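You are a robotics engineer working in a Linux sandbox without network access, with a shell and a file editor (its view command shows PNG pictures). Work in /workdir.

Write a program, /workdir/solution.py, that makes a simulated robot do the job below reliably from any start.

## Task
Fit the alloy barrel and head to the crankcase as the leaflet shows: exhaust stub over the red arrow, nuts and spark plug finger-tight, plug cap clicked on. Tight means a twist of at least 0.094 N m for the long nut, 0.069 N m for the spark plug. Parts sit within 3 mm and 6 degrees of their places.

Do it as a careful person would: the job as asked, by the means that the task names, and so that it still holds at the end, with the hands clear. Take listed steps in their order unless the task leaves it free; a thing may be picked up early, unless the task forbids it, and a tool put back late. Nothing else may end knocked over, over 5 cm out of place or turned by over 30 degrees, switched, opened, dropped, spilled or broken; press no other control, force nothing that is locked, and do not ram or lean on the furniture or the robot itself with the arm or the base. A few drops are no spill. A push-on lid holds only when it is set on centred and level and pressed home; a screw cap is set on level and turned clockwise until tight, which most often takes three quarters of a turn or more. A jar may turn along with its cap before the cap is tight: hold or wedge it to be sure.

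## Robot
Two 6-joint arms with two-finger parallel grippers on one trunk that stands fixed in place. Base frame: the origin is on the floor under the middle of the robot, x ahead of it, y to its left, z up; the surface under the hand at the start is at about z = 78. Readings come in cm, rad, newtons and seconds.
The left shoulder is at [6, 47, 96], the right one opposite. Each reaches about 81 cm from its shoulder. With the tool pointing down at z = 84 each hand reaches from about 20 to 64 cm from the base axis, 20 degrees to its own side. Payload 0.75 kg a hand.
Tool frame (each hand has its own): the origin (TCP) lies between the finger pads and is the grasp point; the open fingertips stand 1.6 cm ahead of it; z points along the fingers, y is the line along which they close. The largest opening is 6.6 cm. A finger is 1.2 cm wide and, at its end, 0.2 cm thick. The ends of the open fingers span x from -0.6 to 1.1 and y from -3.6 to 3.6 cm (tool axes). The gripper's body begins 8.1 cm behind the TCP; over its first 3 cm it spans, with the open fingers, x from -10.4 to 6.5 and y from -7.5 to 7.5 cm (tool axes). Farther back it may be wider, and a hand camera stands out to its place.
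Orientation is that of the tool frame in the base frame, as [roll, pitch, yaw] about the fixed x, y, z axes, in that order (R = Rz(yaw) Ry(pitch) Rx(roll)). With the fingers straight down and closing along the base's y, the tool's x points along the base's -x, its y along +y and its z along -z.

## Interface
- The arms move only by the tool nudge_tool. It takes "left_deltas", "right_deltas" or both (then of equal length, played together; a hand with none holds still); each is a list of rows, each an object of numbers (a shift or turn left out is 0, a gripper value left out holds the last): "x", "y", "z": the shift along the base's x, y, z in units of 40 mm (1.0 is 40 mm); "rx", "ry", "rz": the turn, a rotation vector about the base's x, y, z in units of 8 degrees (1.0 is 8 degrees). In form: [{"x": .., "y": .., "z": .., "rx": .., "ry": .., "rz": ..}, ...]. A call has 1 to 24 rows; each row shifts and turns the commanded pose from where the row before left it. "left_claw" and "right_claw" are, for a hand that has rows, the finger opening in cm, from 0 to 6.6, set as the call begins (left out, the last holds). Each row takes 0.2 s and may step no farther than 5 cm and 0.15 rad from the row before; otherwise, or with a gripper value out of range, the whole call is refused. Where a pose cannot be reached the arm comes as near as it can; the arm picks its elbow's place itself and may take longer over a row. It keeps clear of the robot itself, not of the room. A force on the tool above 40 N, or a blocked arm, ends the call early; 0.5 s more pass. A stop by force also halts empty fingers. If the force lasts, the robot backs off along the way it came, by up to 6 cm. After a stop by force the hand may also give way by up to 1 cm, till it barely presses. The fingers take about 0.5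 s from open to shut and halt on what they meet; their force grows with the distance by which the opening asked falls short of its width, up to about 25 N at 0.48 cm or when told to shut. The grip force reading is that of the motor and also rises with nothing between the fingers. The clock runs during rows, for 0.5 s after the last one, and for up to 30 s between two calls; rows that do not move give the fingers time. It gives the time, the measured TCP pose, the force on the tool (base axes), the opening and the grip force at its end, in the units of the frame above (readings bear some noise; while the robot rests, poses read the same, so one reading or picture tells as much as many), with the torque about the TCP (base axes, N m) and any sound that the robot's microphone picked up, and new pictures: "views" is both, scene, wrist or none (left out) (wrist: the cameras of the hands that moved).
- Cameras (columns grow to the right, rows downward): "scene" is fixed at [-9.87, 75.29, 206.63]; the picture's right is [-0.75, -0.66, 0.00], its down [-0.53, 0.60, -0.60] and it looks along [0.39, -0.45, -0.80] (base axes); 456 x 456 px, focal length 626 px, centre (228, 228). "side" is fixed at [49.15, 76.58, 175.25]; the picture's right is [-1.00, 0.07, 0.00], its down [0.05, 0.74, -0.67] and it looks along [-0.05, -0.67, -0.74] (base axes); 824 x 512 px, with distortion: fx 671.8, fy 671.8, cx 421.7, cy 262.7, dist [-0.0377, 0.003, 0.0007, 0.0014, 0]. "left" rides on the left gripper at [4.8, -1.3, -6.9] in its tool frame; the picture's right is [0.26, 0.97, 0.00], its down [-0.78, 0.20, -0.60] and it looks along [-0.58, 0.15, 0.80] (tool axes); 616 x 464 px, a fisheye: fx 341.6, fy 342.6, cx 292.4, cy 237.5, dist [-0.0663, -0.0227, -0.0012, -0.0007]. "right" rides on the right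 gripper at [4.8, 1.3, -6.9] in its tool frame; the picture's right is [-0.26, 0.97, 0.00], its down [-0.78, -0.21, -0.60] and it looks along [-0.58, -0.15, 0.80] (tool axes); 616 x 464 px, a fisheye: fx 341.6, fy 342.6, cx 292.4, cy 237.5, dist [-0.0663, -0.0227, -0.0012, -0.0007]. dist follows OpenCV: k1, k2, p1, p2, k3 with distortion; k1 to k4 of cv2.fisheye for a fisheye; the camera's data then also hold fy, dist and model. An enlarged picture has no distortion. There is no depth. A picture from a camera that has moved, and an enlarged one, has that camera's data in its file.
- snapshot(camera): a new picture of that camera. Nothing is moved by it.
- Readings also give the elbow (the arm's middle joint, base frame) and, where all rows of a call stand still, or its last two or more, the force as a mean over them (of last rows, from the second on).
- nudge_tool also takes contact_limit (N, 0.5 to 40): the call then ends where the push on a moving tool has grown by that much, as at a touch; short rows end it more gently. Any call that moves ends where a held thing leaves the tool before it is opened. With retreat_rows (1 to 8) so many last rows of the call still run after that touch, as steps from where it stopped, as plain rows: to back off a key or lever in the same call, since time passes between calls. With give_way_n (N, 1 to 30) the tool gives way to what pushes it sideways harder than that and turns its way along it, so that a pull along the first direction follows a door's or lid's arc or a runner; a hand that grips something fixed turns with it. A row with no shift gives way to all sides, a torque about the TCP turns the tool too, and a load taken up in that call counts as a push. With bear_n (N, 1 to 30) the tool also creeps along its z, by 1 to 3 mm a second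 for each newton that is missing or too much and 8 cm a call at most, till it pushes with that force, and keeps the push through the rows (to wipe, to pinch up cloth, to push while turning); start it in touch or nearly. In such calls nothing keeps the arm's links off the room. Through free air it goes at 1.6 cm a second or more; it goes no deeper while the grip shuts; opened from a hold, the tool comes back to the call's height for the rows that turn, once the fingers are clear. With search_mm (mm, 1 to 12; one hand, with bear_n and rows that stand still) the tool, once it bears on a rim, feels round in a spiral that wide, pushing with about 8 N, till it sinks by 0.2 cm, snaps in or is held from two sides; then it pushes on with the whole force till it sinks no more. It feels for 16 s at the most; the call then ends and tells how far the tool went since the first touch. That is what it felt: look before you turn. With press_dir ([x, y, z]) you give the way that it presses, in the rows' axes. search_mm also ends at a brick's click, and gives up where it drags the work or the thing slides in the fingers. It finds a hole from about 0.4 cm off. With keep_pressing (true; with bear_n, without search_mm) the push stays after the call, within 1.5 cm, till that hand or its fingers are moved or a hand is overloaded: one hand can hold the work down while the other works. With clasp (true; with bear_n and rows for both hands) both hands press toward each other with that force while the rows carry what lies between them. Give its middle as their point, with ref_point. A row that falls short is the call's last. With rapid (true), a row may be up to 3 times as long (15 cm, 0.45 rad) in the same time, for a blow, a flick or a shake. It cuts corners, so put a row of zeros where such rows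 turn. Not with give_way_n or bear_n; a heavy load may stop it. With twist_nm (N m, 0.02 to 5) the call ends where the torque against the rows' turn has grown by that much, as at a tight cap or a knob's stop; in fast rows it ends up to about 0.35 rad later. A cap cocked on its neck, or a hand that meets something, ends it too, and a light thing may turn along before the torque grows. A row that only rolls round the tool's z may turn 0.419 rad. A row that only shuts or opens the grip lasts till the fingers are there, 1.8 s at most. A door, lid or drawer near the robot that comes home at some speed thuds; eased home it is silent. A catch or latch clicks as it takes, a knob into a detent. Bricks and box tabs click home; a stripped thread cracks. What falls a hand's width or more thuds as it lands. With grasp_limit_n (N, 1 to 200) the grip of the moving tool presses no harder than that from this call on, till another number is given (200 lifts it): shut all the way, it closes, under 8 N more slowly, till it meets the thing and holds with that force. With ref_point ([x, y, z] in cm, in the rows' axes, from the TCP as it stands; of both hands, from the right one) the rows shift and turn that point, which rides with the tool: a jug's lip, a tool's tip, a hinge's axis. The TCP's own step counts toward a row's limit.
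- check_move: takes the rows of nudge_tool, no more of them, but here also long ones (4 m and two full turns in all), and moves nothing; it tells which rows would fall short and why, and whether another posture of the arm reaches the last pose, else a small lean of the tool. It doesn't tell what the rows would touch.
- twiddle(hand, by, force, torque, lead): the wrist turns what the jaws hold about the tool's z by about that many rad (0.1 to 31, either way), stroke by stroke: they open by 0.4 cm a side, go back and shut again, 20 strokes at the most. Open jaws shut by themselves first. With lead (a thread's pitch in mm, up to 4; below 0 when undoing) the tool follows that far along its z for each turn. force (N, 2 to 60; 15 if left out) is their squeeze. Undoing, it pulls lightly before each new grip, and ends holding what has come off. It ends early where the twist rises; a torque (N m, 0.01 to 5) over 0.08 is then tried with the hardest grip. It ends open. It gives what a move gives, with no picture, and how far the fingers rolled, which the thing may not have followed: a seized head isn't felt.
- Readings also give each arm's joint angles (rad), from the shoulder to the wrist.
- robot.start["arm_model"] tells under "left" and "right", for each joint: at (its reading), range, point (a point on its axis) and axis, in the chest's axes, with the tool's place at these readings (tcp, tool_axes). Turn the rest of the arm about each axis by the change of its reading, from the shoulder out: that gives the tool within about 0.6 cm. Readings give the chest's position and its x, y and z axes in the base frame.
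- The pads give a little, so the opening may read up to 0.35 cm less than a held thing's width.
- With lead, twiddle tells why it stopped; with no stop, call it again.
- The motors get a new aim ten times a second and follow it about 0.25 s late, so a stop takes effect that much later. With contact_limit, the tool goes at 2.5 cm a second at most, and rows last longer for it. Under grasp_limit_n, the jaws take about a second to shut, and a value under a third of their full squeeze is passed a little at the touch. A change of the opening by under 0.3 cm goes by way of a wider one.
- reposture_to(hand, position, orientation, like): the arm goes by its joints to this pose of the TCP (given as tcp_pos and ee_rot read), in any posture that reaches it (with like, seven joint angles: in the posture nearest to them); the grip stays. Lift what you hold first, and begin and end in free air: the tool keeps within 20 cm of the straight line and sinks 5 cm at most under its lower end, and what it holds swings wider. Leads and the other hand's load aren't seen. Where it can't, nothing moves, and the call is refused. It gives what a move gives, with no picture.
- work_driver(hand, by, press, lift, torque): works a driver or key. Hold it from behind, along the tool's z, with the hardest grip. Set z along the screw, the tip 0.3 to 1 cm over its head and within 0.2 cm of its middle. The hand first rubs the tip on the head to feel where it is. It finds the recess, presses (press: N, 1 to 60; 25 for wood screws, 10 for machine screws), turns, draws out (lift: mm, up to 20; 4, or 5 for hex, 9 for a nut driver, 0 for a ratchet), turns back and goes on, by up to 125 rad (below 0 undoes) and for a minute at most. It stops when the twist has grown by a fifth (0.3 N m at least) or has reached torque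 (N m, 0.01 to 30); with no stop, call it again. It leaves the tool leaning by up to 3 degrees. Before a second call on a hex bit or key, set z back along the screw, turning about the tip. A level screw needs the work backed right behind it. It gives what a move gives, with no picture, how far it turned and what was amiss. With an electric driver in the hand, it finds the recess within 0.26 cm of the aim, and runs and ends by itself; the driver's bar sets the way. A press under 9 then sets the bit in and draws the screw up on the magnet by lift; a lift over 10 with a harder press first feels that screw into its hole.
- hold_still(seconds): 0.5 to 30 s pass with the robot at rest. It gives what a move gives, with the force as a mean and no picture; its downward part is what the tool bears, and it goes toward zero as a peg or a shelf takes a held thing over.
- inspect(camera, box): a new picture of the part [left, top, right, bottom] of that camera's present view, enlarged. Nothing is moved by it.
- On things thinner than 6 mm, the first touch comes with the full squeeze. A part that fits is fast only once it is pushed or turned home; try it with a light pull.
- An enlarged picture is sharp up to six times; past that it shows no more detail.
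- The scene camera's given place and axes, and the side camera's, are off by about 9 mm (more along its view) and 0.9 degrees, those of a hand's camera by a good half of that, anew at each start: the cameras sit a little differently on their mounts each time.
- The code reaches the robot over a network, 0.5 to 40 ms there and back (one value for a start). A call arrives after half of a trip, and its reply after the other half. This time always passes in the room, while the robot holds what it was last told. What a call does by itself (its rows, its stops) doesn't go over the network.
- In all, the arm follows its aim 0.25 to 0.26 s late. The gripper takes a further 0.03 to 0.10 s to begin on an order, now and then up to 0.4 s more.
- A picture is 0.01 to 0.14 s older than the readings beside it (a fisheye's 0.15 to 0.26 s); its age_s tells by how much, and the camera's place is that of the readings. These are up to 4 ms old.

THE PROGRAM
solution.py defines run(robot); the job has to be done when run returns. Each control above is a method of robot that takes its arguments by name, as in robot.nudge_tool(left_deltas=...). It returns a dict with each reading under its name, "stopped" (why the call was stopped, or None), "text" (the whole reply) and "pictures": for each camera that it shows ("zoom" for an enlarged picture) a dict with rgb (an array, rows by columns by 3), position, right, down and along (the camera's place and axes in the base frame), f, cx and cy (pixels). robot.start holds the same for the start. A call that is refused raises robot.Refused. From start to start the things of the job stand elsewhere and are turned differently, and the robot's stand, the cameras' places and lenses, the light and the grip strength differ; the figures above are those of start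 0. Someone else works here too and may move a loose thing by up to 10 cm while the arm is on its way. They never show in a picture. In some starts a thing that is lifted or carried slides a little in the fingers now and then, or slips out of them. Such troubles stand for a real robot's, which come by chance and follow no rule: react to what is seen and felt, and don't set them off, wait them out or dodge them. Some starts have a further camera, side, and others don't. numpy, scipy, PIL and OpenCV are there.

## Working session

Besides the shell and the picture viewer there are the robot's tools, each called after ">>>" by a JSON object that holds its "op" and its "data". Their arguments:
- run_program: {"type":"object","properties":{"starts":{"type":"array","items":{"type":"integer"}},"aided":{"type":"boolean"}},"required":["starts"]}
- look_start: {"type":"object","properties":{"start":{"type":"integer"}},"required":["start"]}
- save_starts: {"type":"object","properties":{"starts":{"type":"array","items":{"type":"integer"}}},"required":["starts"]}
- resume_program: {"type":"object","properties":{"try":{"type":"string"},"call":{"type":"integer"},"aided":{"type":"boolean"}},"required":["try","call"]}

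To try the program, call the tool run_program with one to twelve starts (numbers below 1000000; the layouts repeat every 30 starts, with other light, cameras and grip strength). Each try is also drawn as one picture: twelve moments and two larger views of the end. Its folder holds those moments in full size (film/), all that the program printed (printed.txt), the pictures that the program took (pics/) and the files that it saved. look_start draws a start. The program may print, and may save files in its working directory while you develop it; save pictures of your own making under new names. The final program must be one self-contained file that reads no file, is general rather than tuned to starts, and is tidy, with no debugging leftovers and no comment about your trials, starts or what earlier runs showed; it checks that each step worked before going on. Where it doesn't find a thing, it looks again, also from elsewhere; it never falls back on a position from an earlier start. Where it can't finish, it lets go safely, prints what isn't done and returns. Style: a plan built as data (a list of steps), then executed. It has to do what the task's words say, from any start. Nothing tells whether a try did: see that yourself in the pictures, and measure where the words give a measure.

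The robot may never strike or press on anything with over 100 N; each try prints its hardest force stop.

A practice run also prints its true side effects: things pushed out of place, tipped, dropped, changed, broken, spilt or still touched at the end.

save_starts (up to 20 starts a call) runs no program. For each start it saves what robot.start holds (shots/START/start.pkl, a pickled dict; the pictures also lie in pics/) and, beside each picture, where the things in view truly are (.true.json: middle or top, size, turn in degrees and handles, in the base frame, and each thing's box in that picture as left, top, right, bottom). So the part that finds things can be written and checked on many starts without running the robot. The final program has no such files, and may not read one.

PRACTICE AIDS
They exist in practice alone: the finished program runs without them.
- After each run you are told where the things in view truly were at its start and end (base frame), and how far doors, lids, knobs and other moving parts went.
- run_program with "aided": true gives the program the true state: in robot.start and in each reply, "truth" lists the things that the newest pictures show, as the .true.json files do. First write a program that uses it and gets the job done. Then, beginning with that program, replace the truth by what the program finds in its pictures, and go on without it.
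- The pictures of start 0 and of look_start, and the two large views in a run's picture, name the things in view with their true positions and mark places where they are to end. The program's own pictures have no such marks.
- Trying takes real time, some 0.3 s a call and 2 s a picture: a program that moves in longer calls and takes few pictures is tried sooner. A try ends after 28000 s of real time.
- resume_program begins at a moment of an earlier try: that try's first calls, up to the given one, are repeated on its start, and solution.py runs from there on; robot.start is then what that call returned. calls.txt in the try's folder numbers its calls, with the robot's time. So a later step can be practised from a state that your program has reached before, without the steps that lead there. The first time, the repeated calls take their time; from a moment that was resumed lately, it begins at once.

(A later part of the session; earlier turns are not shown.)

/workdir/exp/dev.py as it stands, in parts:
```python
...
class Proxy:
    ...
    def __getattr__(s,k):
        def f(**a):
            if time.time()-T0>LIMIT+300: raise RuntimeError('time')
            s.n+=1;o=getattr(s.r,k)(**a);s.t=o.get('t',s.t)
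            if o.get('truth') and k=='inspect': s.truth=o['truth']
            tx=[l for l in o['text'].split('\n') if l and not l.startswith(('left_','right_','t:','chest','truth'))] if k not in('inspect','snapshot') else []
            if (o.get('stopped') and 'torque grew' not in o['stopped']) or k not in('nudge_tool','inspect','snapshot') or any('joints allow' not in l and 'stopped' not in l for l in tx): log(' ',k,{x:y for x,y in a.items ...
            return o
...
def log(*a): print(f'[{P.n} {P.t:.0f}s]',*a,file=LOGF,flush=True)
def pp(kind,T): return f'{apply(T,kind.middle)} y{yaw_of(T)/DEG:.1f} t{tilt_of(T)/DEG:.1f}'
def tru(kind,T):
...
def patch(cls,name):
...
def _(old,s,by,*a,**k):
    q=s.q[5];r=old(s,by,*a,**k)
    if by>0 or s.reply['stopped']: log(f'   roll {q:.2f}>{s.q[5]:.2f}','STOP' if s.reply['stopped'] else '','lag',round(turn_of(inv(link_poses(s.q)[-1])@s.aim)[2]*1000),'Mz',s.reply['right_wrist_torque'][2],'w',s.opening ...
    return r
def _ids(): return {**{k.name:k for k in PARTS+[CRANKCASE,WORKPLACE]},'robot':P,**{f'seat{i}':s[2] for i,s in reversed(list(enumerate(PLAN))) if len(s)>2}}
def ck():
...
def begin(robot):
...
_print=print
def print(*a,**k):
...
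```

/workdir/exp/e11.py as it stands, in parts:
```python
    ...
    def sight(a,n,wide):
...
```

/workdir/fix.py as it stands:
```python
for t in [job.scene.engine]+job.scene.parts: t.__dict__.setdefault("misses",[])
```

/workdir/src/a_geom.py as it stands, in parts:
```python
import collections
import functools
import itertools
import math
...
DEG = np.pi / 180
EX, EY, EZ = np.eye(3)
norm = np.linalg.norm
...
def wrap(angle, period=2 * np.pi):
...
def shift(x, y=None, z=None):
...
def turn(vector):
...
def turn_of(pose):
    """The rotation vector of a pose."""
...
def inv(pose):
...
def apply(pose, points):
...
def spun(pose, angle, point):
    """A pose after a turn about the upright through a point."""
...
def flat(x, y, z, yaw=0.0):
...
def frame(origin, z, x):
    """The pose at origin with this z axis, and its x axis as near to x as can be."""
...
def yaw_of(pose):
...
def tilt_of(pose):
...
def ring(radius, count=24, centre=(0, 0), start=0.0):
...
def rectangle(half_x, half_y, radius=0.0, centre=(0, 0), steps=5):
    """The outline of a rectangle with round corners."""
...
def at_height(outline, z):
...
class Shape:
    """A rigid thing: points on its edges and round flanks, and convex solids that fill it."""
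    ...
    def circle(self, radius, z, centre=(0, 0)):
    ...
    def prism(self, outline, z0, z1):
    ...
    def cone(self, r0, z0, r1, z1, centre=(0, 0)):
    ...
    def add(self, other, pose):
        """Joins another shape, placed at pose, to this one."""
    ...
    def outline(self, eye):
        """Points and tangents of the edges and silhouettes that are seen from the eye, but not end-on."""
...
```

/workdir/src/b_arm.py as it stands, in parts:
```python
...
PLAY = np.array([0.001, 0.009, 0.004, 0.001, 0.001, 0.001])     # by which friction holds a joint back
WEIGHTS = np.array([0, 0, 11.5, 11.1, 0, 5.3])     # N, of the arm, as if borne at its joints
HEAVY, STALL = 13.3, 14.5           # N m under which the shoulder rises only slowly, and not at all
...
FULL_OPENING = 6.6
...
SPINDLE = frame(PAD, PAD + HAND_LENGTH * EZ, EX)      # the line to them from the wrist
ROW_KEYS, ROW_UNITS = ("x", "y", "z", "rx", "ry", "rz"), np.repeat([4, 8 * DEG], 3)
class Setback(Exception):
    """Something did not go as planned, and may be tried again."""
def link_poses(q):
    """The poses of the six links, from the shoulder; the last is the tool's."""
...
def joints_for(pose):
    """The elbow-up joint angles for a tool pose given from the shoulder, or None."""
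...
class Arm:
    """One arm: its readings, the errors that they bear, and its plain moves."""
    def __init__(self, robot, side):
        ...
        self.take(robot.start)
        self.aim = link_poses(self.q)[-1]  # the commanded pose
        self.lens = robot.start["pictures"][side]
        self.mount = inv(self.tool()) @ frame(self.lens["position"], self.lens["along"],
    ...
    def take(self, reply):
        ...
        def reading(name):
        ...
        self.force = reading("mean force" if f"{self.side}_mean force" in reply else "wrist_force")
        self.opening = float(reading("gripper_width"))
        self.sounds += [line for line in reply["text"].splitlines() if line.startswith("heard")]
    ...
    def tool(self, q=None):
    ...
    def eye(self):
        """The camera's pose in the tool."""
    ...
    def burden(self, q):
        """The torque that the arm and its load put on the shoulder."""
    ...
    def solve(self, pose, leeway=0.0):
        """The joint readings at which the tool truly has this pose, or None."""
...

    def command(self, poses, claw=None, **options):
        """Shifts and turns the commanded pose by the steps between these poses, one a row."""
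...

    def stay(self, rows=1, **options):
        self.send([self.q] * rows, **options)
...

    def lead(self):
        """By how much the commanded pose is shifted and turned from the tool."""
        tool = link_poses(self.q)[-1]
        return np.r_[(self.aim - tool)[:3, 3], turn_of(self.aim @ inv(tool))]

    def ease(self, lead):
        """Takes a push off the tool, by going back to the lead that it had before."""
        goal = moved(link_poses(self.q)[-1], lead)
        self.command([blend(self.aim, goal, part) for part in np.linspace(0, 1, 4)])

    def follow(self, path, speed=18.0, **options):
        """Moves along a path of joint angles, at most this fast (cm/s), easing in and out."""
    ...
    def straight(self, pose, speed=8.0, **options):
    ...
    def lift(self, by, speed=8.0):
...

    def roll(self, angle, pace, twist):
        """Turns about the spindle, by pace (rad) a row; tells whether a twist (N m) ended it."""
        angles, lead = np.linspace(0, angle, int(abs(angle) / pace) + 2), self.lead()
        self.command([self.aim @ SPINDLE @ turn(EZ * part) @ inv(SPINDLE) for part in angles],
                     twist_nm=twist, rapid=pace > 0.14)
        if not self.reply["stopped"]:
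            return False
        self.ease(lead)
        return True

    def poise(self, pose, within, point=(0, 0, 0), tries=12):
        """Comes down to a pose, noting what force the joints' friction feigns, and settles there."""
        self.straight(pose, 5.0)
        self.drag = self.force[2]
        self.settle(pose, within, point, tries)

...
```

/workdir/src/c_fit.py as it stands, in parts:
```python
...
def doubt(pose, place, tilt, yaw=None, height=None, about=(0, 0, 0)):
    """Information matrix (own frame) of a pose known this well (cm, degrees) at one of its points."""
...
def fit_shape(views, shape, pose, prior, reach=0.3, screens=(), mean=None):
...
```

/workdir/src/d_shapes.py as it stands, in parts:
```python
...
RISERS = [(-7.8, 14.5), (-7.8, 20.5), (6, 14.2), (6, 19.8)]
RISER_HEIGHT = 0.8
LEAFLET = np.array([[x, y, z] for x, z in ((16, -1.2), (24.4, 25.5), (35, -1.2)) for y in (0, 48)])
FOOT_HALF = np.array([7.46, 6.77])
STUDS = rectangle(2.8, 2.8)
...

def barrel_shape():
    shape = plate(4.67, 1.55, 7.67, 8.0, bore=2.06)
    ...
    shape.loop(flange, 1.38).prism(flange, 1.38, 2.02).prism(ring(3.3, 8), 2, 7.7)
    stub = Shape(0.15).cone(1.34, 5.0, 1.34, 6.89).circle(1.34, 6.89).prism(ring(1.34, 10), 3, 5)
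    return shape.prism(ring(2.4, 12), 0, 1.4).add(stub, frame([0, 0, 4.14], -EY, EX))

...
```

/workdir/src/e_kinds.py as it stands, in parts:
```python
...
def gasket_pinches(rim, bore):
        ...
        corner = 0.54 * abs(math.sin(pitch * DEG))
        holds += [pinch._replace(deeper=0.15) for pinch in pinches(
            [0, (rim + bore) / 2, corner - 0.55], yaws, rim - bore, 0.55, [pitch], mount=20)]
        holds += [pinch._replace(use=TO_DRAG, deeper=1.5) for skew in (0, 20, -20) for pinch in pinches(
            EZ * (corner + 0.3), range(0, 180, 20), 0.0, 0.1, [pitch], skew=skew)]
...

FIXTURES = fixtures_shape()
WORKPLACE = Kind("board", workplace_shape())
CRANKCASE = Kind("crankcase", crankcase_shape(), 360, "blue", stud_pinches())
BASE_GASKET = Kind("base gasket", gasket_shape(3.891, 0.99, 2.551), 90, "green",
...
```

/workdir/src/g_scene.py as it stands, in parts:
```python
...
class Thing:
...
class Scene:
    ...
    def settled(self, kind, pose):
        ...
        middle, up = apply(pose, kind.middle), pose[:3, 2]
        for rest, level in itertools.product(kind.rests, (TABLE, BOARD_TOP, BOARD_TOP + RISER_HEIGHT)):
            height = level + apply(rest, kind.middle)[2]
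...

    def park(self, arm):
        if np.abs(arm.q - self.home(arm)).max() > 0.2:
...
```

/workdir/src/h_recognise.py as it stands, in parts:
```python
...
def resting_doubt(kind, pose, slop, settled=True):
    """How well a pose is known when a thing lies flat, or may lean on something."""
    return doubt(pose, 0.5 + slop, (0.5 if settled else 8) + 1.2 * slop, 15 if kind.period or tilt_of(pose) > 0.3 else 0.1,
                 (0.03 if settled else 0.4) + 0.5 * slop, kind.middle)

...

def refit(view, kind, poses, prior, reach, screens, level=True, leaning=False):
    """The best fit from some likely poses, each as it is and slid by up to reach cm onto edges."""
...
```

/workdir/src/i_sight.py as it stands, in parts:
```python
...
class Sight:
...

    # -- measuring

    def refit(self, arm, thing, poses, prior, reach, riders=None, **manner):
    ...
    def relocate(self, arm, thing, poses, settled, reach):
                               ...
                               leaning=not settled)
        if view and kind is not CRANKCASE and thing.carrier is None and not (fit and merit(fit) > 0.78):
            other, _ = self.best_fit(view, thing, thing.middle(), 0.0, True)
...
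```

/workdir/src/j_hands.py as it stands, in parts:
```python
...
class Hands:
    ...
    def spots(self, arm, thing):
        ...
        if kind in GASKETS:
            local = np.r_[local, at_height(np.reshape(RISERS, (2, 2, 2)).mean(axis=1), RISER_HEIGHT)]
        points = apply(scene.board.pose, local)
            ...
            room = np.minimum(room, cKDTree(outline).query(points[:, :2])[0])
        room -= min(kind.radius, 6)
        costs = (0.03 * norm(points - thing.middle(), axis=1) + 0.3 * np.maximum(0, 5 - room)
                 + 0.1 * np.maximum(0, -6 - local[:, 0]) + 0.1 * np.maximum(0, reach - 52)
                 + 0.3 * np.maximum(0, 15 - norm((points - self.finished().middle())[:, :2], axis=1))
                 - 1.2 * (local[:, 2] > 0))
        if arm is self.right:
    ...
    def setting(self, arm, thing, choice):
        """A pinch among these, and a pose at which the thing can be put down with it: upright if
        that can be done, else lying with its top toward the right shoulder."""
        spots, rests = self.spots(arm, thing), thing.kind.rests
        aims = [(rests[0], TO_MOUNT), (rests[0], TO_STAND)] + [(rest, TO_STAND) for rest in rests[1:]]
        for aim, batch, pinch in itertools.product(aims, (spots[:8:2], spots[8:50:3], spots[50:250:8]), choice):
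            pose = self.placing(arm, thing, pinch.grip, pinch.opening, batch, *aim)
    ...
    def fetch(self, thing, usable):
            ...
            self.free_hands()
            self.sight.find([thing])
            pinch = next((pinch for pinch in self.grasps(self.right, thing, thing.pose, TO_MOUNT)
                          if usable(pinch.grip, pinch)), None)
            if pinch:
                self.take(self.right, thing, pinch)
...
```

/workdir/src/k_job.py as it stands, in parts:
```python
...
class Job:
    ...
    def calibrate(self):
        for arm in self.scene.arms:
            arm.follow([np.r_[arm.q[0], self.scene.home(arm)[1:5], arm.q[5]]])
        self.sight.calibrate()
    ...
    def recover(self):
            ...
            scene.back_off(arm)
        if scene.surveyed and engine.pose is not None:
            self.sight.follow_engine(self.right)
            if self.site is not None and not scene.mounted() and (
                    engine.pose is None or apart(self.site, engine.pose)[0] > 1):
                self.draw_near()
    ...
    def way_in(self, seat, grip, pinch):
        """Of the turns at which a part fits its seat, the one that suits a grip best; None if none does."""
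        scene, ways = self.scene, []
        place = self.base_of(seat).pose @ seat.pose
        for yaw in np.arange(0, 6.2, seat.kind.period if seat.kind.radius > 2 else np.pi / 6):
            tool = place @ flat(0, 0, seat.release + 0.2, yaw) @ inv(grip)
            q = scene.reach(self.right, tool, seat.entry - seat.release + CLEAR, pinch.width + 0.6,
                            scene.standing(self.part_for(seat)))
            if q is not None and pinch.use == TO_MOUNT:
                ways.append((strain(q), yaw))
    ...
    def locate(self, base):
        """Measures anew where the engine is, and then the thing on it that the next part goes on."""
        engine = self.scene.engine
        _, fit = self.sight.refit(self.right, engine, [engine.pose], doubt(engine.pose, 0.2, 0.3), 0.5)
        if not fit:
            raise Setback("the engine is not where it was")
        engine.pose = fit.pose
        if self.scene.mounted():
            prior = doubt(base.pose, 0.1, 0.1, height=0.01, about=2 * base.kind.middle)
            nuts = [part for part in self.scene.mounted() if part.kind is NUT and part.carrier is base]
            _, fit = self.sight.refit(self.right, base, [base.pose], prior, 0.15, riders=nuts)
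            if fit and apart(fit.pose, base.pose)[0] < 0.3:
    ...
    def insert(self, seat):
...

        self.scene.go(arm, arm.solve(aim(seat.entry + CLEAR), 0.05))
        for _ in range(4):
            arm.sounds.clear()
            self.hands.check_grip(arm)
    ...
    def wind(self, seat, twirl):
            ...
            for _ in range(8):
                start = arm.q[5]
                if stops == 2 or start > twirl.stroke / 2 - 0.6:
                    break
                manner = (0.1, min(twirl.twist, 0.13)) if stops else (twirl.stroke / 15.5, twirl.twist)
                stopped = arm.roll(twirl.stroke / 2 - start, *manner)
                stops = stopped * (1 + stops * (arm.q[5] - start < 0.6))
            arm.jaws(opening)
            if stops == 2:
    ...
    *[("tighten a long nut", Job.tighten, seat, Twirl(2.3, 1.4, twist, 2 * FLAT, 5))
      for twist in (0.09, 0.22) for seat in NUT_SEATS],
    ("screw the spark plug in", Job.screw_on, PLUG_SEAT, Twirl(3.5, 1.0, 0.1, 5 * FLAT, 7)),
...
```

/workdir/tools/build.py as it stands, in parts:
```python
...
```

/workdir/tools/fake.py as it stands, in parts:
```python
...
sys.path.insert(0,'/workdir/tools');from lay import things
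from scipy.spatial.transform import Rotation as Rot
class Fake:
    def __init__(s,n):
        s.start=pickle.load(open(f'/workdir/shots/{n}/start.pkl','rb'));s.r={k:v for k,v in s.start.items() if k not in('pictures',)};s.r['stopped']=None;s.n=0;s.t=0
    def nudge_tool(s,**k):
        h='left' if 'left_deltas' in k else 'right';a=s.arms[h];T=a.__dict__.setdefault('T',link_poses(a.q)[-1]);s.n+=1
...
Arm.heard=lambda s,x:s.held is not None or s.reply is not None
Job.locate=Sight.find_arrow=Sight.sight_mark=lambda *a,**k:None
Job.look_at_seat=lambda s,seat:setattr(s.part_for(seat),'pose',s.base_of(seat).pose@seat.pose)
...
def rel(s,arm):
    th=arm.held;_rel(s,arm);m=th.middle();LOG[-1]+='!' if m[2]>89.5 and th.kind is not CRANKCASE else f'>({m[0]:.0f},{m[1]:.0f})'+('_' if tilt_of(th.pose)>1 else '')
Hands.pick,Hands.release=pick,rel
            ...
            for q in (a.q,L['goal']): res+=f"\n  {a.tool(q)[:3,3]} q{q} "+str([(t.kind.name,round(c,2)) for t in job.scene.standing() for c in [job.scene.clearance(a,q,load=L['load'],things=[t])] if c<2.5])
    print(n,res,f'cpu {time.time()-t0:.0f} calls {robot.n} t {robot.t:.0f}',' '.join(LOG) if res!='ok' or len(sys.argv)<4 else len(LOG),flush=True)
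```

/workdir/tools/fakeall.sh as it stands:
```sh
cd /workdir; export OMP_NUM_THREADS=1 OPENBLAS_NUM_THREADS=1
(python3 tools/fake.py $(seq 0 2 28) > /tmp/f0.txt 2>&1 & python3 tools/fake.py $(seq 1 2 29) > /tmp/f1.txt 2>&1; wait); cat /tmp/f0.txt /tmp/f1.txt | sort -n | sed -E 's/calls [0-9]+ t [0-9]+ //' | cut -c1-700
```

```bash
cd /workdir
sed -n 1,16p src/a_geom.py; cat > exp/e20.py <<'E'
import sys;sys.path.insert(0,'tools')
from sub import *
sub('b','''WEIGHTS = np''','''SAG = np.array([0, 0.015, 0.007, 0, 0.003, 0])                  # and by which the arm's weight does
WEIGHTS = np''')
sub('b','''        self.aim = link_poses(self.q)[-1]  # the commanded pose
''','''        self.aim = self.q                 # the commanded joint angles
        self.adrift = True                # whether they are only roughly known
''')
sub('b','''        self.opening = float(''','''        self.torque = reading("wrist_torque")
        self.opening = float(''')
between('b','    def command(','    def stay(','''    def anchor(self):
        """Commands the present posture outright if the aim is not well known; only for free air."""
        if self.adrift:
            aim = self.q - SAG
            pose = shift(self.shoulder) @ link_poses(aim)[-1]
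            with contextlib.suppress(self.robot.Refused):
                self.take(self.robot.reposture_to(
                    hand=self.side, position=pose[:3, 3].tolist(), like=list(self.reply[f"{self.side}_joint angles"]),
                    orientation=Rotation.from_matrix(pose[:3, :3]).as_euler("xyz").tolist()))
                self.aim, self.slack, self.adrift = aim, np.zeros(6), bool(self.reply["stopped"])

    def command(self, aims, claw=None, **options):
        """Takes the aim through these joint angles, one a row."""
        poses = [link_poses(q)[-1] for q in [self.aim, *aims]]
        steps = [np.r_[(b - a)[:3, 3], turn_of(b @ inv(a))] for a, b in zip(poses, poses[1:])]
        rows = [dict(zip(ROW_KEYS, (step / ROW_UNITS).round(6).tolist())) for step in steps]
        self.steady = False
        if claw is not None:
            options[f"{self.side}_claw"] = float(np.clip(claw, 0, FULL_OPENING))
        for first in range(0, len(rows), 24):
            self.take(self.robot.nudge_tool(**{f"{self.side}_deltas": rows[first:first + 24]}, **options))
            self.aim = aims[:first + 24][-1]
            stop = self.reply["stopped"] or "at the end of its reach" * ("out of reach" in self.reply["text"])
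            if stop:
                self.aim, self.slack, self.adrift = self.q, np.zeros(6), True
                if "torque grew" in stop:
                    return
                raise Setback(f"the {self.side} arm was {stop}")

    def send(self, goals, **options):
        """Moves through these joint angles, one a row, taking up the play of joints that turn back."""
        last, lead, aims = self.q, self.lead() - self.slack, []
        for goal in goals:
            play = PLAY * [1, max(self.burden(goal), 5) / 8.5, 1, 1, 1, 1]
            play = np.where(goal == last, np.inf, play)
            self.slack, last = np.clip(self.slack + 2 * (goal - last), -play, play), goal
            aims.append(goal + lead + self.slack)
        self.command(aims, **options)

''')
between('b','    def lead(','    def follow(','''    def lead(self):
        return self.aim - self.q

    def ease(self, lead):
        """Takes a push off the tool, by going back to the lead that its aim had before."""
        self.command(np.linspace(self.aim, self.q + lead, 4)[1:])

''')
between('b','    def roll(','    def poise(','''    def roll(self, angle, pace, twist):
        """Turns about the upright spindle, by pace (rad) a row; tells whether it met with a twist (N m)."""
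        borne, lead = np.sign(angle) * self.torque[2], self.lead()
        if borne > twist + 0.04:
            return True
        spindle = link_poses(self.aim)[-1] @ SPINDLE
        self.command([joints_for(spindle @ turn(EZ * part) @ inv(SPINDLE))
                      for part in np.linspace(0, angle, int(abs(angle) / pace) + 2)[1:]],
                     twist_nm=max(twist - borne, 0.07), rapid=pace > 0.14)
        if not self.reply["stopped"]:
            return False
        self.ease(lead)
        return True

''')
sub('a','import collections\n','import collections\nimport contextlib\n')
between('g','    def park(',None,'''    def travel(self, arm, goal):
        arm.anchor()
        arm.follow(self.route(arm, goal), 12.0 if arm.held else 16.0)

    def park(self, arm):
        if np.abs(arm.q - self.home(arm)).max() > 0.2:
            self.travel(arm, self.home(arm))

    def go(self, arm, goal):
        """Takes an arm to a posture, once the other one is out of the way."""
        if goal is None:
            raise Setback(f"the {arm.side} arm cannot reach far enough")
        for other in self.arms:
            if other is not arm:
                self.park(other)
        self.travel(arm, goal)
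''')
sub('k','''            arm.follow([np.r_[arm.q[0], self''','''            arm.anchor()
            arm.follow([np.r_[arm.q[0], self''')
# winding
sub('k','''                start = arm.q[5]
                if stops == 2 or start > twirl.stroke / 2 - 0.6:
                    break
                manner = (0.1, min(twirl.twist, 0.13)) if stops else (twirl.stroke / 15.5, twirl.twist)
                stopped = arm.roll(twirl.stroke / 2 - start, *manner)
                stops = stopped * (1 + stops * (arm.q[5] - start < 0.6))
''','''                left = twirl.stroke / 2 - arm.q[5]
                if stops == 2 or left < 0.4:
                    break
                manner = (min(left, 0.69), 0.1) if stops or twirl.stroke < np.pi else (left, 0.34)
                stops = arm.roll(*manner, twirl.twist) * (stops + 1)
''')
sub('k','for twist in (0.09, 0.22)','for twist in (0.1, 0.2)')
# engine hidden by the head
sub('k','''        if scene.surveyed and engine.pose is not None:
''','''        if scene.surveyed and engine.pose is not None:
            if self.right.held and self.right.held.kind.weight:
                self.hands.put_down(self.right)
''')
sub('k','''        """Measures anew where the engine is, and then the thing on it that the next part goes on."""''',
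'''        """Measures anew where the engine is, unless the head in the hand hides it, and then the thing
        on it that the next part goes on."""''')
sub('k','''        if not fit:
            raise Setback("the engine is not where it was")
        engine.pose = fit.pose
''','''        if fit:
            engine.pose = fit.pose
        elif not (self.right.held and self.right.held.kind is HEAD):
            raise Setback("the engine is not where it was")
''')
sub('k','''        self.scene.go(arm, arm.solve(aim(seat.entry + CLEAR), 0.05))
        for _ in range(4):
''','''        rise = CLEAR - (arm.solve(aim(seat.entry + CLEAR)) is None)
        self.scene.go(arm, arm.solve(aim(seat.entry + rise), 0.05))
        for aside in np.r_[np.zeros((2, 2)), ring(0.13, 4)]:
            way[:2, 3] = aside
''')
sub('k','''        scene, ways = self.scene, []
''','''        scene, ways = self.scene, []
        rise = seat.entry - seat.release + CLEAR - (1.2 if self.right.held else 0.6)
''')
sub('k','''            q = scene.reach(self.right, tool, seat.entry - seat.release + CLEAR, pinch.width + 0.6,
                            scene.standing(self.part_for(seat)))
''','''            q = scene.reach(self.right, tool, rise, pinch.width + 0.6, scene.standing(self.part_for(seat)))
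''')
# stub
sub('d','''def barrel_shape():''','''def stub_shape():
    pipe = Shape(0.15).cone(1.34, 5.0, 1.34, 6.89).circle(1.34, 6.89).prism(ring(1.34, 10), 3, 5)
    return Shape(0.15).add(pipe, frame([0, 0, 4.14], -EY, EX))


def barrel_shape():''')
sub('d','''    stub = Shape(0.15).cone(1.34, 5.0, 1.34, 6.89).circle(1.34, 6.89).prism(ring(1.34, 10), 3, 5)
    return shape.prism(ring(2.4, 12), 0, 1.4).add(stub, frame([0, 0, 4.14], -EY, EX))''','''    return shape.prism(ring(2.4, 12), 0, 1.4).add(stub_shape(), np.eye(4))''')
sub('e','''FIXTURES = fixtures_shape()
''','''FIXTURES = fixtures_shape()
STUB = stub_shape().prism(rectangle(4.68, 4.68, 1.55, steps=3), 2.8, 8.0)      # with the fins that hide it
''')
sub('i','''    # -- measuring
''','''    def find_stub(self, barrel):
        """Turns the barrel's pose to the one of its four sides that has the stub, or alone may have it."""
        sides = [turn(EZ * quarters * np.pi / 2) for quarters in range(4)]
        for attempt in range(10):
            arm = self.scene.nearest_arms(barrel.middle())[attempt // 4 % 2]
            self.face(arm, apply(barrel.pose @ sides[attempt % len(sides)] @ shift(-0.4 * EY), STUB.edges[:, :3]), 26, 40)
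            view, fit = self.refit(arm, barrel, [barrel.pose], doubt(barrel.pose, 0.3, 1), 1.0)
            if fit:
                screens = self.screens(view.pose[:3, 3], barrel.middle(), BARREL.size, barrel)
                signs = [stub_sign(view, fit.pose @ side, screens) for side in sides]
                sides = [side for side, sign in zip(sides, signs) if sign == max(signs)]
            if len(sides) == 1:
                barrel.pose = barrel.pose @ sides[0]
                return
        barrel.lose()
        raise Setback("the exhaust stub is not to be seen")

    # -- measuring
''')
sub('i','''if view and kind is not CRANKCASE and thing''','''if view and kind not in (CRANKCASE, BARREL) and thing''')
sub('h','''def refit(view''','''def stub_sign(view, pose, screens):
    """1 if a picture shows the stub of a barrel with this pose, -1 if it shows none there, else 0."""
    if len(view.outline(STUB, pose, screens)[0]) < 40:
        return 0
    score = merit(fit_shape([view], STUB, pose, doubt(pose, 0.05, 0.5), 0.2, screens))
    return int(score > 0.62) - int(score < 0.35)


def refit(view''')
sub('h','''    return doubt(pose, 0.5 + slop, (0.5 if settled else 8) + 1.2 * slop, 15 if kind.period or tilt_of(pose) > 0.3 else 0.1,
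                 (0.03 if settled else 0.4) + 0.5 * slop, kind.middle)''','''    tilt, height = (0.5, 0.03) if settled else (8, 0.4)
    yaw = 15 if kind.period or tilt_of(pose) > 0.3 else 0.1
    return doubt(pose, 0.5 + slop, tilt + 1.2 * slop, yaw, height + 0.5 * slop, kind.middle)''')
sub('j','''            self.sight.find([thing])
            pinch = next(''','''            self.sight.find([thing])
            if thing.kind is BARREL:
                self.sight.find_stub(thing)
            pinch = next(''')
# gaskets on pegs
sub('j','''            local = np.r_[local, at_height(np.reshape(RISERS, (2, 2, 2)).mean(axis=1), RISER_HEIGHT)]''','''            local = np.r_[local, at_height(GASKET_RESTS, RISER_HEIGHT)]''')
sub('j','''- 1.2 * (local[:, 2] > 0))''','''- 2.5 * (local[:, 2] > 0))''')
sub('d','''RISER_HEIGHT = 0.8
''','''RISER_HEIGHT = 0.8
GASKET_RESTS = np.array([(-7.8, 17.5), (6, 17), (-6.6, -5), (-6.6, 0), (-6.6, 5)])     # on risers, or two pegs
''')
sub('g','''        for rest, level in itertools.product(kind.rests, (TABLE, BOARD_TOP, BOARD_TOP + RISER_HEIGHT)):''','''        raised = norm(self.on_board(middle)[:2] - RISERS, axis=1).min() < 5
        for rest, level in itertools.product(kind.rests, (TABLE, BOARD_TOP, BOARD_TOP + RISER_HEIGHT * raised)):''')
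sub('e','''        holds += [pinch._replace(deeper=0.15) for pinch in pinches(
            [0, (rim + bore) / 2, corner - 0.55], yaws, rim - bore, 0.55, [pitch], mount=20)]
''','''        holds += [pinch._replace(deeper=0.7 - below) for below in (0.55, 0.25) for pinch in pinches(
            [0, (rim + bore) / 2, corner - below], yaws, rim - bore, 0.55, [pitch], mount=20, cost=1.1 - 2 * below)]
''')
E
python3 exp/e20.py && grep -n "Rotation\|moved(" src/*.py | head
```

```text
import collections
import functools
import itertools
import math

import cv2
import numpy as np
from scipy.sparse.csgraph import dijkstra
from scipy.spatial import ConvexHull, cKDTree

cv2.setNumThreads(1)

# ---------------------------------------------------------------- geometry (cm, rad)

DEG = np.pi / 180
EX, EY, EZ = np.eye(3)
src/a_geom.py:72:def moved(pose, six):
src/a_geom.py:99:    return moved(a, part * np.r_[(b - a)[:3, 3], turn_of(b @ inv(a))])
src/b_arm.py:162:                    orientation=Rotation.from_matrix(pose[:3, :3]).as_euler("xyz").tolist()))
```

```bash
cd /workdir && python3 - <<'E'
import sys;sys.path.insert(0,'tools')
from sub import *
sub('a','cKDTree\n','cKDTree\nfrom scipy.spatial.transform import Rotation\n')
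s=open('tools/fake.py').read()
s=s.replace("    def nudge_tool(s","""    Refused=KeyError
    def reposture_to(s,**k): raise KeyError
    def nudge_tool(s""").replace("Job.locate=Sight","Sight.find_stub=Job.locate=Sight")
s=s.replace("+('_' if tilt_of(th.pose)>1 else '')","+('_' if tilt_of(th.pose)>1 else '')+('^' if th.kind in GASKETS and m[2]>79.8 else 'FLAT' if th.kind in GASKETS else '')")
s=s.replace("' '.join(LOG) if res!='ok' or len(sys.argv)<4 else len(LOG)","' '.join(LOG) if res!='ok' or len(sys.argv)<4 else (len(LOG),[l for l in LOG if 'gasket' in l and '!' not in l])")
open('tools/fake.py','w').write(s)
s=open('exp/dev.py').read()
s=s.replace("round(turn_of(inv(link_poses(s.q)[-1])@s.aim)[2]*1000)","round(s.lead()[5]*1000)")
s=s.replace("or k not in('nudge_tool','inspect','snapshot') or","or k not in('nudge_tool','inspect','snapshot','reposture_to') or")
s=s.replace("q=s.q[5];r=old(s,by,*a,**k)\n","q=s.q[5];m=s.torque[2];r=old(s,by,*a,**k)\n").replace("if by>0 or s.reply['stopped']: log(","if by>0 or r: log(").replace("'STOP' if s.reply['stopped'] else ''","'STOP' if r else ''").replace("'Mz',s.reply['right_wrist_torque'][2]","'Mz',f'{m}/{s.torque[2]}'")
s=s.replace("def _ids()","""@patch(Arm,'anchor')
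def _(old,s):
    q,was=s.q,s.adrift;old(s)
    if was and (s.adrift or np.abs(s.q-q).max()>.012): log('   anchor',s.side,s.adrift,((s.q-q)*1000).round())
@patch(Sight,'find_stub')
def _(old,s,b):
    y=yaw_of(b.pose);old(s,b);log('   stub',round(wrap(yaw_of(b.pose)-y)/DEG),pp(BARREL,b.pose),tru(BARREL,b.pose))
def _ids()""")
s=s.replace("s.n+=1;o=getattr(s.r,k)(**a);","s.n+=1\n            try: o=getattr(s.r,k)(**a)\n            except s.Refused as e: log('  REFUSED',k,e);raise\n            ")
open('exp/dev.py','w').write(s)
E
(timeout 570 bash tools/fakeall.sh)
```

```text
0 ok cpu 15 (21, ['L:gasket(60,6)L30>(47,-6)^'])
1 ok cpu 16 (23, ['L:gasket(41,16)L10>(42,-6)^', 'L:gasket(55,16)L10>(46,-2)FLAT'])
2 ok cpu 16 (20, ['L:gasket(50,11)L0>(37,-6)^'])
3 ok cpu 16 (23, ['L:gasket(41,22)L0>(42,4)^', 'L:gasket(55,21)L0>(42,4)^'])
4 ok cpu 15 (23, ['L:gasket(41,22)L0>(42,-1)^', 'L:gasket(55,21)L0>(42,-1)^'])
5 ok cpu 17 (19, ['R:gasket(50,6)L30>(37,-11)^'])
6 ok cpu 48 (21, ['L:gasket(40,20)L0>(41,8)^', 'L:gasket(54,20)L0>(41,3)^'])
7 ok cpu 14 (19, ['L:gasket(50,11)L0>(37,-6)^'])
8 ok cpu 18 (24, ['L:gasket(41,22)L0>(42,-1)^', 'L:gasket(55,21)L0>(42,-1)^'])
9 ok cpu 19 (23, ['L:gasket(41,22)L0>(42,-1)^', 'L:gasket(55,21)L0>(42,-1)^'])
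10 ok cpu 14 (20, ['R:gasket(55,6)L40>(42,-11)^'])
11 ok cpu 16 (19, ['L:gasket(50,9)L0>(36,10)^'])
12 ok cpu 15 (19, ['R:gasket(55,6)L40>(54,-49)FLAT'])
13 ok cpu 16 (23, ['L:gasket(41,22)L0>(42,4)^', 'L:gasket(55,21)L0>(42,4)^'])
14 ok cpu 19 (21, ['L:gasket(41,16)L0>(48,-0)FLAT', 'L:gasket(55,16)L10>(47,-3)FLAT'])
15 ok cpu 14 (23, ['L:gasket(60,6)L30>(47,-6)^'])
16 ok cpu 17 (22, ['L:gasket(41,19)L0>(42,6)^', 'L:gasket(55,18)L0>(42,6)^'])
17 ok cpu 17 (20, ['L:gasket(50,11)L0>(37,-6)^'])
18 ok cpu 21 (19, ['L:gasket(50,11)L0>(37,-6)^'])
19 ok cpu 16 (22, ['L:gasket(41,16)L0>(42,-1)^', 'L:gasket(55,16)L0>(42,-1)^'])
20 ok cpu 19 (22, ['L:gasket(41,16)L0>(42,-1)^', 'L:gasket(55,16)L0>(42,-1)^'])
21 ok cpu 21 (24, ['L:gasket(41,22)L0>(42,-1)^', 'L:gasket(55,21)L0>(42,-1)^'])
22 ok cpu 15 (17, ['R:gasket(50,6)L30>(49,-49)FLAT'])
23 FAIL run a long nut down: neither hand can get at the long nut cpu 17 R:barrel(60,-24)L10>(43,-44) R:head(42,-16)L0>(53,-58) R:nut(40,-25)L0>(49,-34) L:nut(42,7)L0>(38,0) R:crankc(54,4)L38>(53,-5) R:crankc(52,-4)L30>(51,-13) R:crankc(50,-13)L30>(43,-18) R:crankc(45,-19)L30>(43,-20) L:gasket(41,22)L10>(48,-2)FLAT R:gasket(48,-2)L0! R:barrel(43,-44)L0! L:gasket(55,21)L10>(48,-1)FLAT R:gasket(48,-1)L0! R:head(53,-58)L0! R:nut(49,-34)L0 R:nut(38,0)L0 L:nut(34,10)L8>(38,-5) R:nut(38,-5)L0
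24 ok cpu 14 (17, [])
25 ok cpu 15 (21, ['L:gasket(60,6)L30>(52,-5)FLAT'])
26 ok cpu 15 (21, ['L:gasket(41,20)L0>(42,3)^', 'L:gasket(54,20)L0>(42,3)^'])
27 ok cpu 14 (23, ['L:gasket(46,16)L10>(47,-1)^', 'L:gasket(60,16)L10>(47,-1)^'])
28 ok cpu 19 (21, ['R:gasket(55,1)L30>(57,-16)FLAT'])
29 ok cpu 15 (19, ['L:gasket(50,11)L0>(37,-1)^'])
```

```bash
cd /workdir && W=200 bash tools/seg.sh 041_start414 225 300 | grep -v "settle\|sweep"; grep -n "" runs/041_start414/calls.txt | sed -n '270,274p' | cut -c1-250
```

```text
[226 328s] refit r crankcase m0.90 n341 d [0.09 0.04 -0.12] [-0.2 0.3 0.] [58.82 -21.04 88.75] y-166.5 t6.7 | true [59.5, -21.2, 88.9] y-166.0 t6 
[242 344s] sink left -0.17 moved [0.03 -0.01 -9.36] [0.3 0.1 0.1] F [2.3 1.3 2.]
[254 358s] RELEASE crankcase [50.72 -24.74 89.] y-166.1 t6.4 w 0.53 F [8.4 3.3 -4.]
[258 363s] refit r crankcase m0.88 n351 d [-0.55 0.98 -0.15] [-0.3 1.7 16.6] [51.64 -25.11 89.14] y-177.9 t1.7 | true [52.3, -25.3, 89.1] y-178.0 t1 
[258 363s] PICK right crankcase [51.64 -25.11 89.14] y-177.9 t1.7 lean 29 use 1 cost -1.0
[261 366s] refit r crankcase m0.91 n405 d [-0.03 0.02 0.02] [-0.1 0. -0.] [51.61 -25.09 89.15] y-177.9 t1.7 | true [52.3, -25.3, 89.1] y-178.0 t1 
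[274 380s] sink left -0.06 moved [-0.03 0.01 -8.67] [0.1 0.3 -0.1] F [0.3 -0.2 3.1]
[283 391s] RELEASE crankcase [46.19 -26.75 89.26] y179.5 t2.6 w 0.53 F [2.7 0.8 0.5]
[287 395s] refit r crankcase m0.91 n465 d [-0.45 0.91 -0.18] [-0.2 1.6 14.] [46.5 -26.85 89.25] y175.0 t1.7 | true [47.1, -27.0, 89.1] y175.0 t1 
[294 404s] refit r crankcase m0.87 n593 d [-0.04 -0.04 -0.04] [0. -0.1 0.1] [46.46 -26.89 89.21] y175.1 t1.5 | true [47.1, -27.0, 89.1] y175.0 t1 
[297 410s] refit r crankcase m0.85 n610 d [-0.18 -0.01 -0.26] [0.2 1.2 -0.5] [46.24 -27.02 88.9] y174.8 t1.4 | true [47.1, -27.0, 89.1] y175.0 t1 
270:270 376.3 s nudge_tool
271:271 377.4 s nudge_tool
272:272 378.3 s nudge_tool
273:273 379.2 s nudge_tool
274:274 380.0 s nudge_tool
```

```bash
cd /workdir && export OMP_NUM_THREADS=1 OPENBLAS_NUM_THREADS=1 && cat > exp/q23.py <<'E'
import sys;sys.path.insert(0,'tools')
from fake import *
_sp=Hands.spots
def spots(s,arm,thing):
    r=_sp(s,arm,thing)
    if thing.kind in GASKETS:
        pts=apply(s.scene.board.pose,at_height(GASKET_RESTS,.8));o=[]
        for p in pts:
            g=min((cKDTree(apply(t.pose,t.kind.skin)[:,:2]).query(p[:2])[0]-thing.kind.radius,t.kind.name[-4:]) for t in s.scene.standing(thing,s.scene.board))
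            k=np.flatnonzero(norm(r-p,axis=1)<.1)
            o.append(f'({p[0]:.0f},{p[1]:.0f}) {g[0]:.1f}{g[1]} #{k}')
        print('  ',arm.side[0],thing.kind.name[:4],' '.join(o))
    return r
Hands.spots=spots
for n in map(int,sys.argv[1:]):
    robot,job=make(n);LOG.clear();print(n)
    for name,f,*a in PLAN[2:6]: f(job,*a)
    print('  ',' '.join(LOG))
E
python3 exp/q23.py 1 12 14 22 > /tmp/a.txt & python3 exp/q23.py 23 25 28 > /tmp/b.txt; wait; cat /tmp/a.txt /tmp/b.txt | cut -c1-330
```

```text
1
   l base (41,16) 2.8 nut #[] (55,16) -3.0sket #[] (42,-6) 5.5case #[0] (42,-1) 2.0 nut #[1] (42,4) -1.8 nut #[]
   l base (41,16) 2.8 nut #[] (55,16) -3.0sket #[] (42,-6) 5.5case #[0] (42,-1) 2.0 nut #[1] (42,4) -1.8 nut #[]
   l copp (41,16) 3.2 nut #[] (55,16) 12.1 nut #[] (42,-6) 5.8case #[0] (42,-1) 2.4 nut #[1] (42,4) -1.5 nut #[]
   l copp (41,16) 3.2 nut #[] (55,16) 12.1 nut #[] (42,-6) 5.8case #[0] (42,-1) 2.4 nut #[1] (42,4) -1.5 nut #[]
   R:barrel(55,-21)L10>(44,-49) R:head(40,-30)L0>(53,-63) R:nut(40,-20)L0>(43,-37) R:crankc(56,-4)L30>(55,-13) R:crankc(54,-13)L30>(47,-19) R:crankc(48,-19)L30>(45,-23) L:gasket(41,16)L10>(42,-6)^ R:gasket(42,-6)L0! R:barrel(44,-49)L0! L:gasket(55,16)L10>(46,-2)FLAT R:gasket(46,-2)L0!
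12
   r copp (41,6) 4.9 cap #[277] (55,6) 12.5plug #[] (42,-16) 0.4case #[] (42,-11) 1.0 nut #[] (42,-6) -0.4 nut #[]
   r copp (41,6) 4.9 cap #[277] (55,6) 12.5plug #[] (42,-16) 0.4case #[] (42,-11) 1.0 nut #[] (42,-6) -0.4 nut #[]
   R:barrel(61,-34)L0>(42,-59) R:head(44,-37)L0>(53,-72) R:nut(45,-17)L7>(43,-45) R:crankc(54,-11)L30>(54,-20) R:crankc(52,-19)L30>(51,-28) R:crankc(51,-28)L30>(48,-28) R:gasket(41,6)L20! R:barrel(42,-59)L0! R:gasket(55,6)L40>(54,-49)FLAT R:gasket(54,-49)L0!
14
   l base (41,16) 2.1 nut #[] (55,16) -3.0sket #[] (42,-6) -0.2 cap #[] (42,-1) -3.8 cap #[] (42,4) -1.1 cap #[]
   l base (41,16) 2.1 nut #[] (55,16) -3.0sket #[] (42,-6) -0.2 cap #[] (42,-1) -3.8 cap #[] (42,4) -1.1 cap #[]
   l copp (41,16) 2.4 nut #[] (55,16) 4.5 nut #[] (42,-6) 0.2 cap #[] (42,-1) -3.5 cap #[] (42,4) -0.8 cap #[]
   l copp (41,16) 2.4 nut #[] (55,16) 4.5 nut #[] (42,-6) 0.2 cap #[] (42,-1) -3.5 cap #[] (42,4) -0.8 cap #[]
   R:barrel(62,-27)L10>(43,-50) R:head(44,-28)L0>(53,-64) R:crankc(62,-6)L38>(56,-13) R:crankc(55,-11)L30>(49,-18) R:crankc(49,-18)L30>(45,-22) L:gasket(41,16)L0>(48,-0)FLAT R:gasket(48,0)L0! R:barrel(43,-50)L0! L:gasket(55,16)L10>(47,-3)FLAT R:gasket(47,-3)L0!
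22
   r copp (36,6) 3.3 nut #[210] (50,6) 6.2 nut #[] (37,-16) 1.6case #[102] (37,-11) 3.5 nut #[62] (37,-6) 2.2 nut #[191]
   r copp (36,6) 3.3 nut #[210] (50,6) 6.2 nut #[] (37,-16) 1.6case #[102] (37,-11) 3.5 nut #[62] (37,-6) 2.2 nut #[191]
   R:barrel(59,-34)L11>(41,-60) R:nut(59,-23)L15>(55,-39) R:crankc(48,-16)L30>(49,-24) R:crankc(47,-23)L30>(47,-26) R:gasket(36,6)L10! R:barrel(41,-60)L0! R:gasket(50,6)L30>(49,-49)FLAT R:gasket(49,-49)L0!
23
   l base (41,22) 3.7plug #[] (55,21) -3.0sket #[] (42,-1) -1.3 nut #[] (42,4) 0.2 nut #[] (42,9) -2.9plug #[]
   l base (41,22) 3.7plug #[] (55,21) -3.0sket #[] (42,-1) -1.3 nut #[] (42,4) 0.2 nut #[] (42,9) -2.9plug #[]
   l copp (41,22) 4.1plug #[] (55,21) 10.8plug #[] (42,-1) -0.9 nut #[] (42,4) 0.5 nut #[] (42,9) -2.6plug #[]
   l copp (41,22) 4.1plug #[] (55,21) 10.8plug #[] (42,-1) -0.9 nut #[] (42,4) 0.5 nut #[] (42,9) -2.6plug #[]
   R:barrel(60,-24)L10>(43,-44) R:head(42,-16)L0>(53,-58) R:nut(40,-25)L0>(49,-34) L:nut(42,7)L0>(38,0) R:crankc(54,4)L38>(53,-5) R:crankc(52,-4)L30>(51,-13) R:crankc(50,-13)L30>(43,-18) R:crankc(45,-19)L30>(43,-20) L:gasket(41,22)L10>(48,-2)FLAT R:gasket(48,-2)L0! R:barrel(43,-44)L0! L:gasket(55,21)L10>(48,-1)FLAT R:gasket(48,-
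25
   r copp (46,6) 2.5plug #[] (60,6) 2.6 cap #[] (47,-16) 4.1case #[0] (47,-11) 3.2 nut #[1] (47,-6) 0.2 nut #[]
   l copp (46,6) 2.5plug #[1] (60,6) 2.6 cap #[] (47,-16) 4.1case #[] (47,-11) 3.2 nut #[0] (47,-6) 0.2 nut #[]
   l copp (46,6) 2.5plug #[1] (60,6) 2.6 cap #[] (47,-16) 4.1case #[] (47,-11) 3.2 nut #[0] (47,-6) 0.2 nut #[]
   R:barrel(62,-36)L10>(43,-57) R:head(43,-29)L0>(55,-50) R:nut(56,-21)L7>(55,-62) R:crankc(59,-11)L30>(58,-20) R:crankc(57,-19)L30>(55,-28) R:crankc(55,-28)L30>(48,-31) R:gasket(46,6)L20! R:barrel(43,-57)L0! L:gasket(60,6)L30>(52,-5)FLAT R:gasket(52,-5)L0!
28
   r copp (41,2) 6.8 nut #[161] (55,1) 9.4plug #[] (42,-21) 1.3case #[] (42,-16) 1.3 nut #[] (42,-11) -1.0 nut #[]
   r copp (41,2) 6.8 nut #[161] (55,1) 9.4plug #[] (42,-21) 1.3case #[] (42,-16) 1.3 nut #[] (42,-11) -1.0 nut #[]
   R:barrel(58,-36)L0>(39,-65) R:head(42,-43)L0>(48,-55) R:nut(42,-24)L0>(59,-45) R:nut(64,-23)L15>(59,-52) R:crankc(54,-16)L30>(54,-25) R:crankc(53,-24)L30>(52,-33) R:crankc(52,-33)L30>(50,-33) R:gasket(41,2)L0! R:barrel(39,-65)L0! R:gasket(55,1)L30>(57,-16)FLAT R:gasket(57,-16)L0!
```

```bash
cd /workdir && export OMP_NUM_THREADS=1 OPENBLAS_NUM_THREADS=1 && python3 - <<'E'
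import sys;sys.path.insert(0,'tools')
from sub import *
sub('j','''        room -= min(kind.radius, 6)
''','''        room += local[:, 2].clip(0) - min(kind.radius, 6)
''')
sub('j','''norm((points - self.finished().middle())[:, :2], axis=1))
                 - 2.5 * (local[:, 2] > 0))''','''norm((points - self.finished().middle())[:, :2], axis=1)))''')
sub('j','''        that can be done, else lying with its top toward the right shoulder."""''','''        that can be done, else lying with its top toward the right shoulder. Raised spots come first."""''')
sub('j','''        for aim, batch, pinch in itertools.product(aims, (spots[:8:2], spots[8:50:3], spots[50:250:8]), choice):''','''        batches = spots[spots[:, 2] > BOARD_TOP + 0.5], spots[:8:2], spots[8:50:3], spots[50:250:8]
        for aim, batch, pinch in itertools.product(aims, batches, choice):''')
E
python3 tools/fake.py 1 12 14 22 > /tmp/a.txt & python3 tools/fake.py 10 25 28 11 5 > /tmp/b.txt; wait; cat /tmp/a.txt /tmp/b.txt | cut -c1-330
```

```text
1 ok cpu 17 calls 579 t 843 (23, ['L:gasket(41,16)L0>(42,-1)^', 'L:gasket(55,16)L0>(42,-1)^'])
12 ok cpu 13 calls 510 t 720 (19, ['R:gasket(55,6)L40>(42,-11)^'])
14 ok cpu 19 calls 552 t 802 (21, ['L:gasket(41,16)L0>(48,-0)FLAT', 'L:gasket(55,16)L10>(47,-3)FLAT'])
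22 ok cpu 13 calls 472 t 657 (17, ['R:gasket(50,6)L30>(37,-11)^'])
10 ok cpu 15 calls 525 t 753 (20, ['R:gasket(55,6)L40>(42,-11)^'])
25 ok cpu 15 calls 540 t 764 (21, ['L:gasket(60,6)L30>(46,6)^'])
28 ok cpu 19 calls 539 t 766 (21, ['R:gasket(55,1)L30>(42,-21)^'])
11 ok cpu 16 calls 508 t 710 (19, ['L:gasket(50,9)L0>(37,-3)^'])
5 ok cpu 18 calls 509 t 737 (19, ['R:gasket(50,6)L30>(37,-11)^'])
```

```bash
cd /workdir && cat > fix.py <<'E'
for a in job.scene.arms:
    if np.ndim(a.aim)==2: a.aim,a.adrift,a.torque=a.q,True,np.zeros(3)
E
echo /workdir/runs/041_start414/ck_0258.pkl > resume.txt
cat > exp/t21.py <<'E'
LIFT=0.0
def stroke(self, pinch, stud, track, swing):
    arm, engine = self.right, self.scene.engine
    self.pick(arm, engine, pinch)
    lead, start = arm.lead(), arm.tool()
    _print('stud',stud,'F0',arm.force)
    try:
        if LIFT: arm.lift(LIFT, 3.0)
        for way in track:
            gone = (arm.tool() - start)[:3, 3]
            arm.straight(shift(*(way - gone)[:2], 0) @ arm.tool(), 3.0)
            _print(way[:2].round(1),(arm.tool() - start)[:3, 3].round(1),arm.force,arm.opening)
        arm.ease(lead)
    finally:
        self.release(arm)
        pivot = apply(engine.pose, stud)
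        level = flat(*pivot, yaw_of(engine.pose) + swing) @ shift(-stud)
        poses = [spun(level, angle * DEG, pivot) for angle in sorted(range(-42, 43, 7), key=abs)]
        if not self.sight.relocate(arm, engine, poses, False, 1.5):
            engine.lose()
Hands.stroke=stroke
def run(robot):
    job,step=begin(robot)
    job.hands.draw_near()
E
python3 tools/build.py exp/dev.py exp/t21.py
```

```text
(no output)
```

>>> {"op": "resume_program", "data": {"try": "041_start414", "call": 258, "aided": true}}

```text
start 414: the program ran to its end; ended at 394 s after 27 calls; force stops 0; side effects: none; picture: runs/044_start414/film.png
truly, at the start (base frame, cm): crankcase middle [59.5, -21.3, 88.9], turned -166.0 degrees; base gasket middle [36.2, 1.5, 80.1], turned -84.0 degrees; alloy barrel middle [57.5, -39.3, 83.2], turned 86.0 degrees; copper head gasket middle [50.0, 1.0, 80.0], turned -98.0 degrees; cylinder head middle [38.1, -34.3, 80.7], turned -158.0 degrees; long nut middle [43.9, 11.0, 80.7], turned 80.0 degrees; long nut middle [48.0, -41.6, 80.7], turned 164.0 degrees; long nut middle [32.2, -17.2, 80.7], turned -177.0 degrees; long nut middle [28.4, 6.8, 79.5], turned 34.0 degrees; spark plug middle [51.3, 19.6, 81.2], turned 129.0 degrees; plug cap middle [51.7, 10.9, 81.7], turned 168.0 degrees; engine parts board middle [44.0, -16.0, 79.3], turned -90.0 degrees; engine leaflet middle [68.6, 10.3, 91.3], turned -88.0 degrees
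truly, at the end (base frame, cm): crankcase middle [47.5, -27.9, 89.2], turned 163.0 degrees; base gasket middle [35.6, 1.4, 80.1], turned -85.0 degrees; alloy barrel middle [39.6, -65.6, 82.0], turned -15.0 degrees; copper head gasket middle [49.4, 0.6, 80.0], turned -99.0 degrees; cylinder head middle [35.3, -41.3, 80.7], turned 103.0 degrees; long nut middle [43.5, 10.7, 80.7], turned 79.0 degrees; long nut middle [46.6, -42.0, 80.7], turned 163.0 degrees; long nut middle [31.2, -17.3, 80.7], turned -178.0 degrees; long nut middle [28.4, 6.8, 79.5], turned 34.0 degrees; spark plug middle [51.3, 19.6, 81.2], turned 129.0 degrees; plug cap middle [51.3, 10.4, 81.7], turned 166.0 degrees; engine parts board middle [43.0, -16.3, 79.3], turned -91.0 degrees; rusty flat bar middle [81.8, -29.1, 78.5], turned -152.0 degrees
truly, parts that move: parts scale tare button slides from 0 (shut) to 2 (open) mm: -0 at the start, -0 to -0 on the way, -0 at the end; vice jaw slides from 0 (shut) to 80 (open) mm: 0 at the start, 0 to 0 on the way, 0 at the end; vice screw bar turns from 0 (shut) to 200 (open) degrees: 0 at the start, 0 to 0 on the way, 0 at the end
stud [ 2.8   2.8  10.75] F0 [ 1.13 -0.23  4.5 ]
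[-1.  -0.3] [-0.5 -0.1  0.1] [19.   6.6 -3.2] 0.56
[-1.9 -0.5] [-1.7 -0.5  0.1] [22.   7.9 -5.8] 0.56
[-2.9 -0.7] [-2.9 -1.   0.1] [18.1  5.1 -4.5] 0.55
[-3.9 -0.8] [-3.8 -1.2  0.1] [20.4  5.  -3.9] 0.56
[-4.9 -0.8] [-4.6 -1.4  0.2] [17.8  1.2 -2.6] 0.56
[-5.9 -0.7] [-5.8 -1.4  0.2] [15.9 -3.  -3.1] 0.56
```

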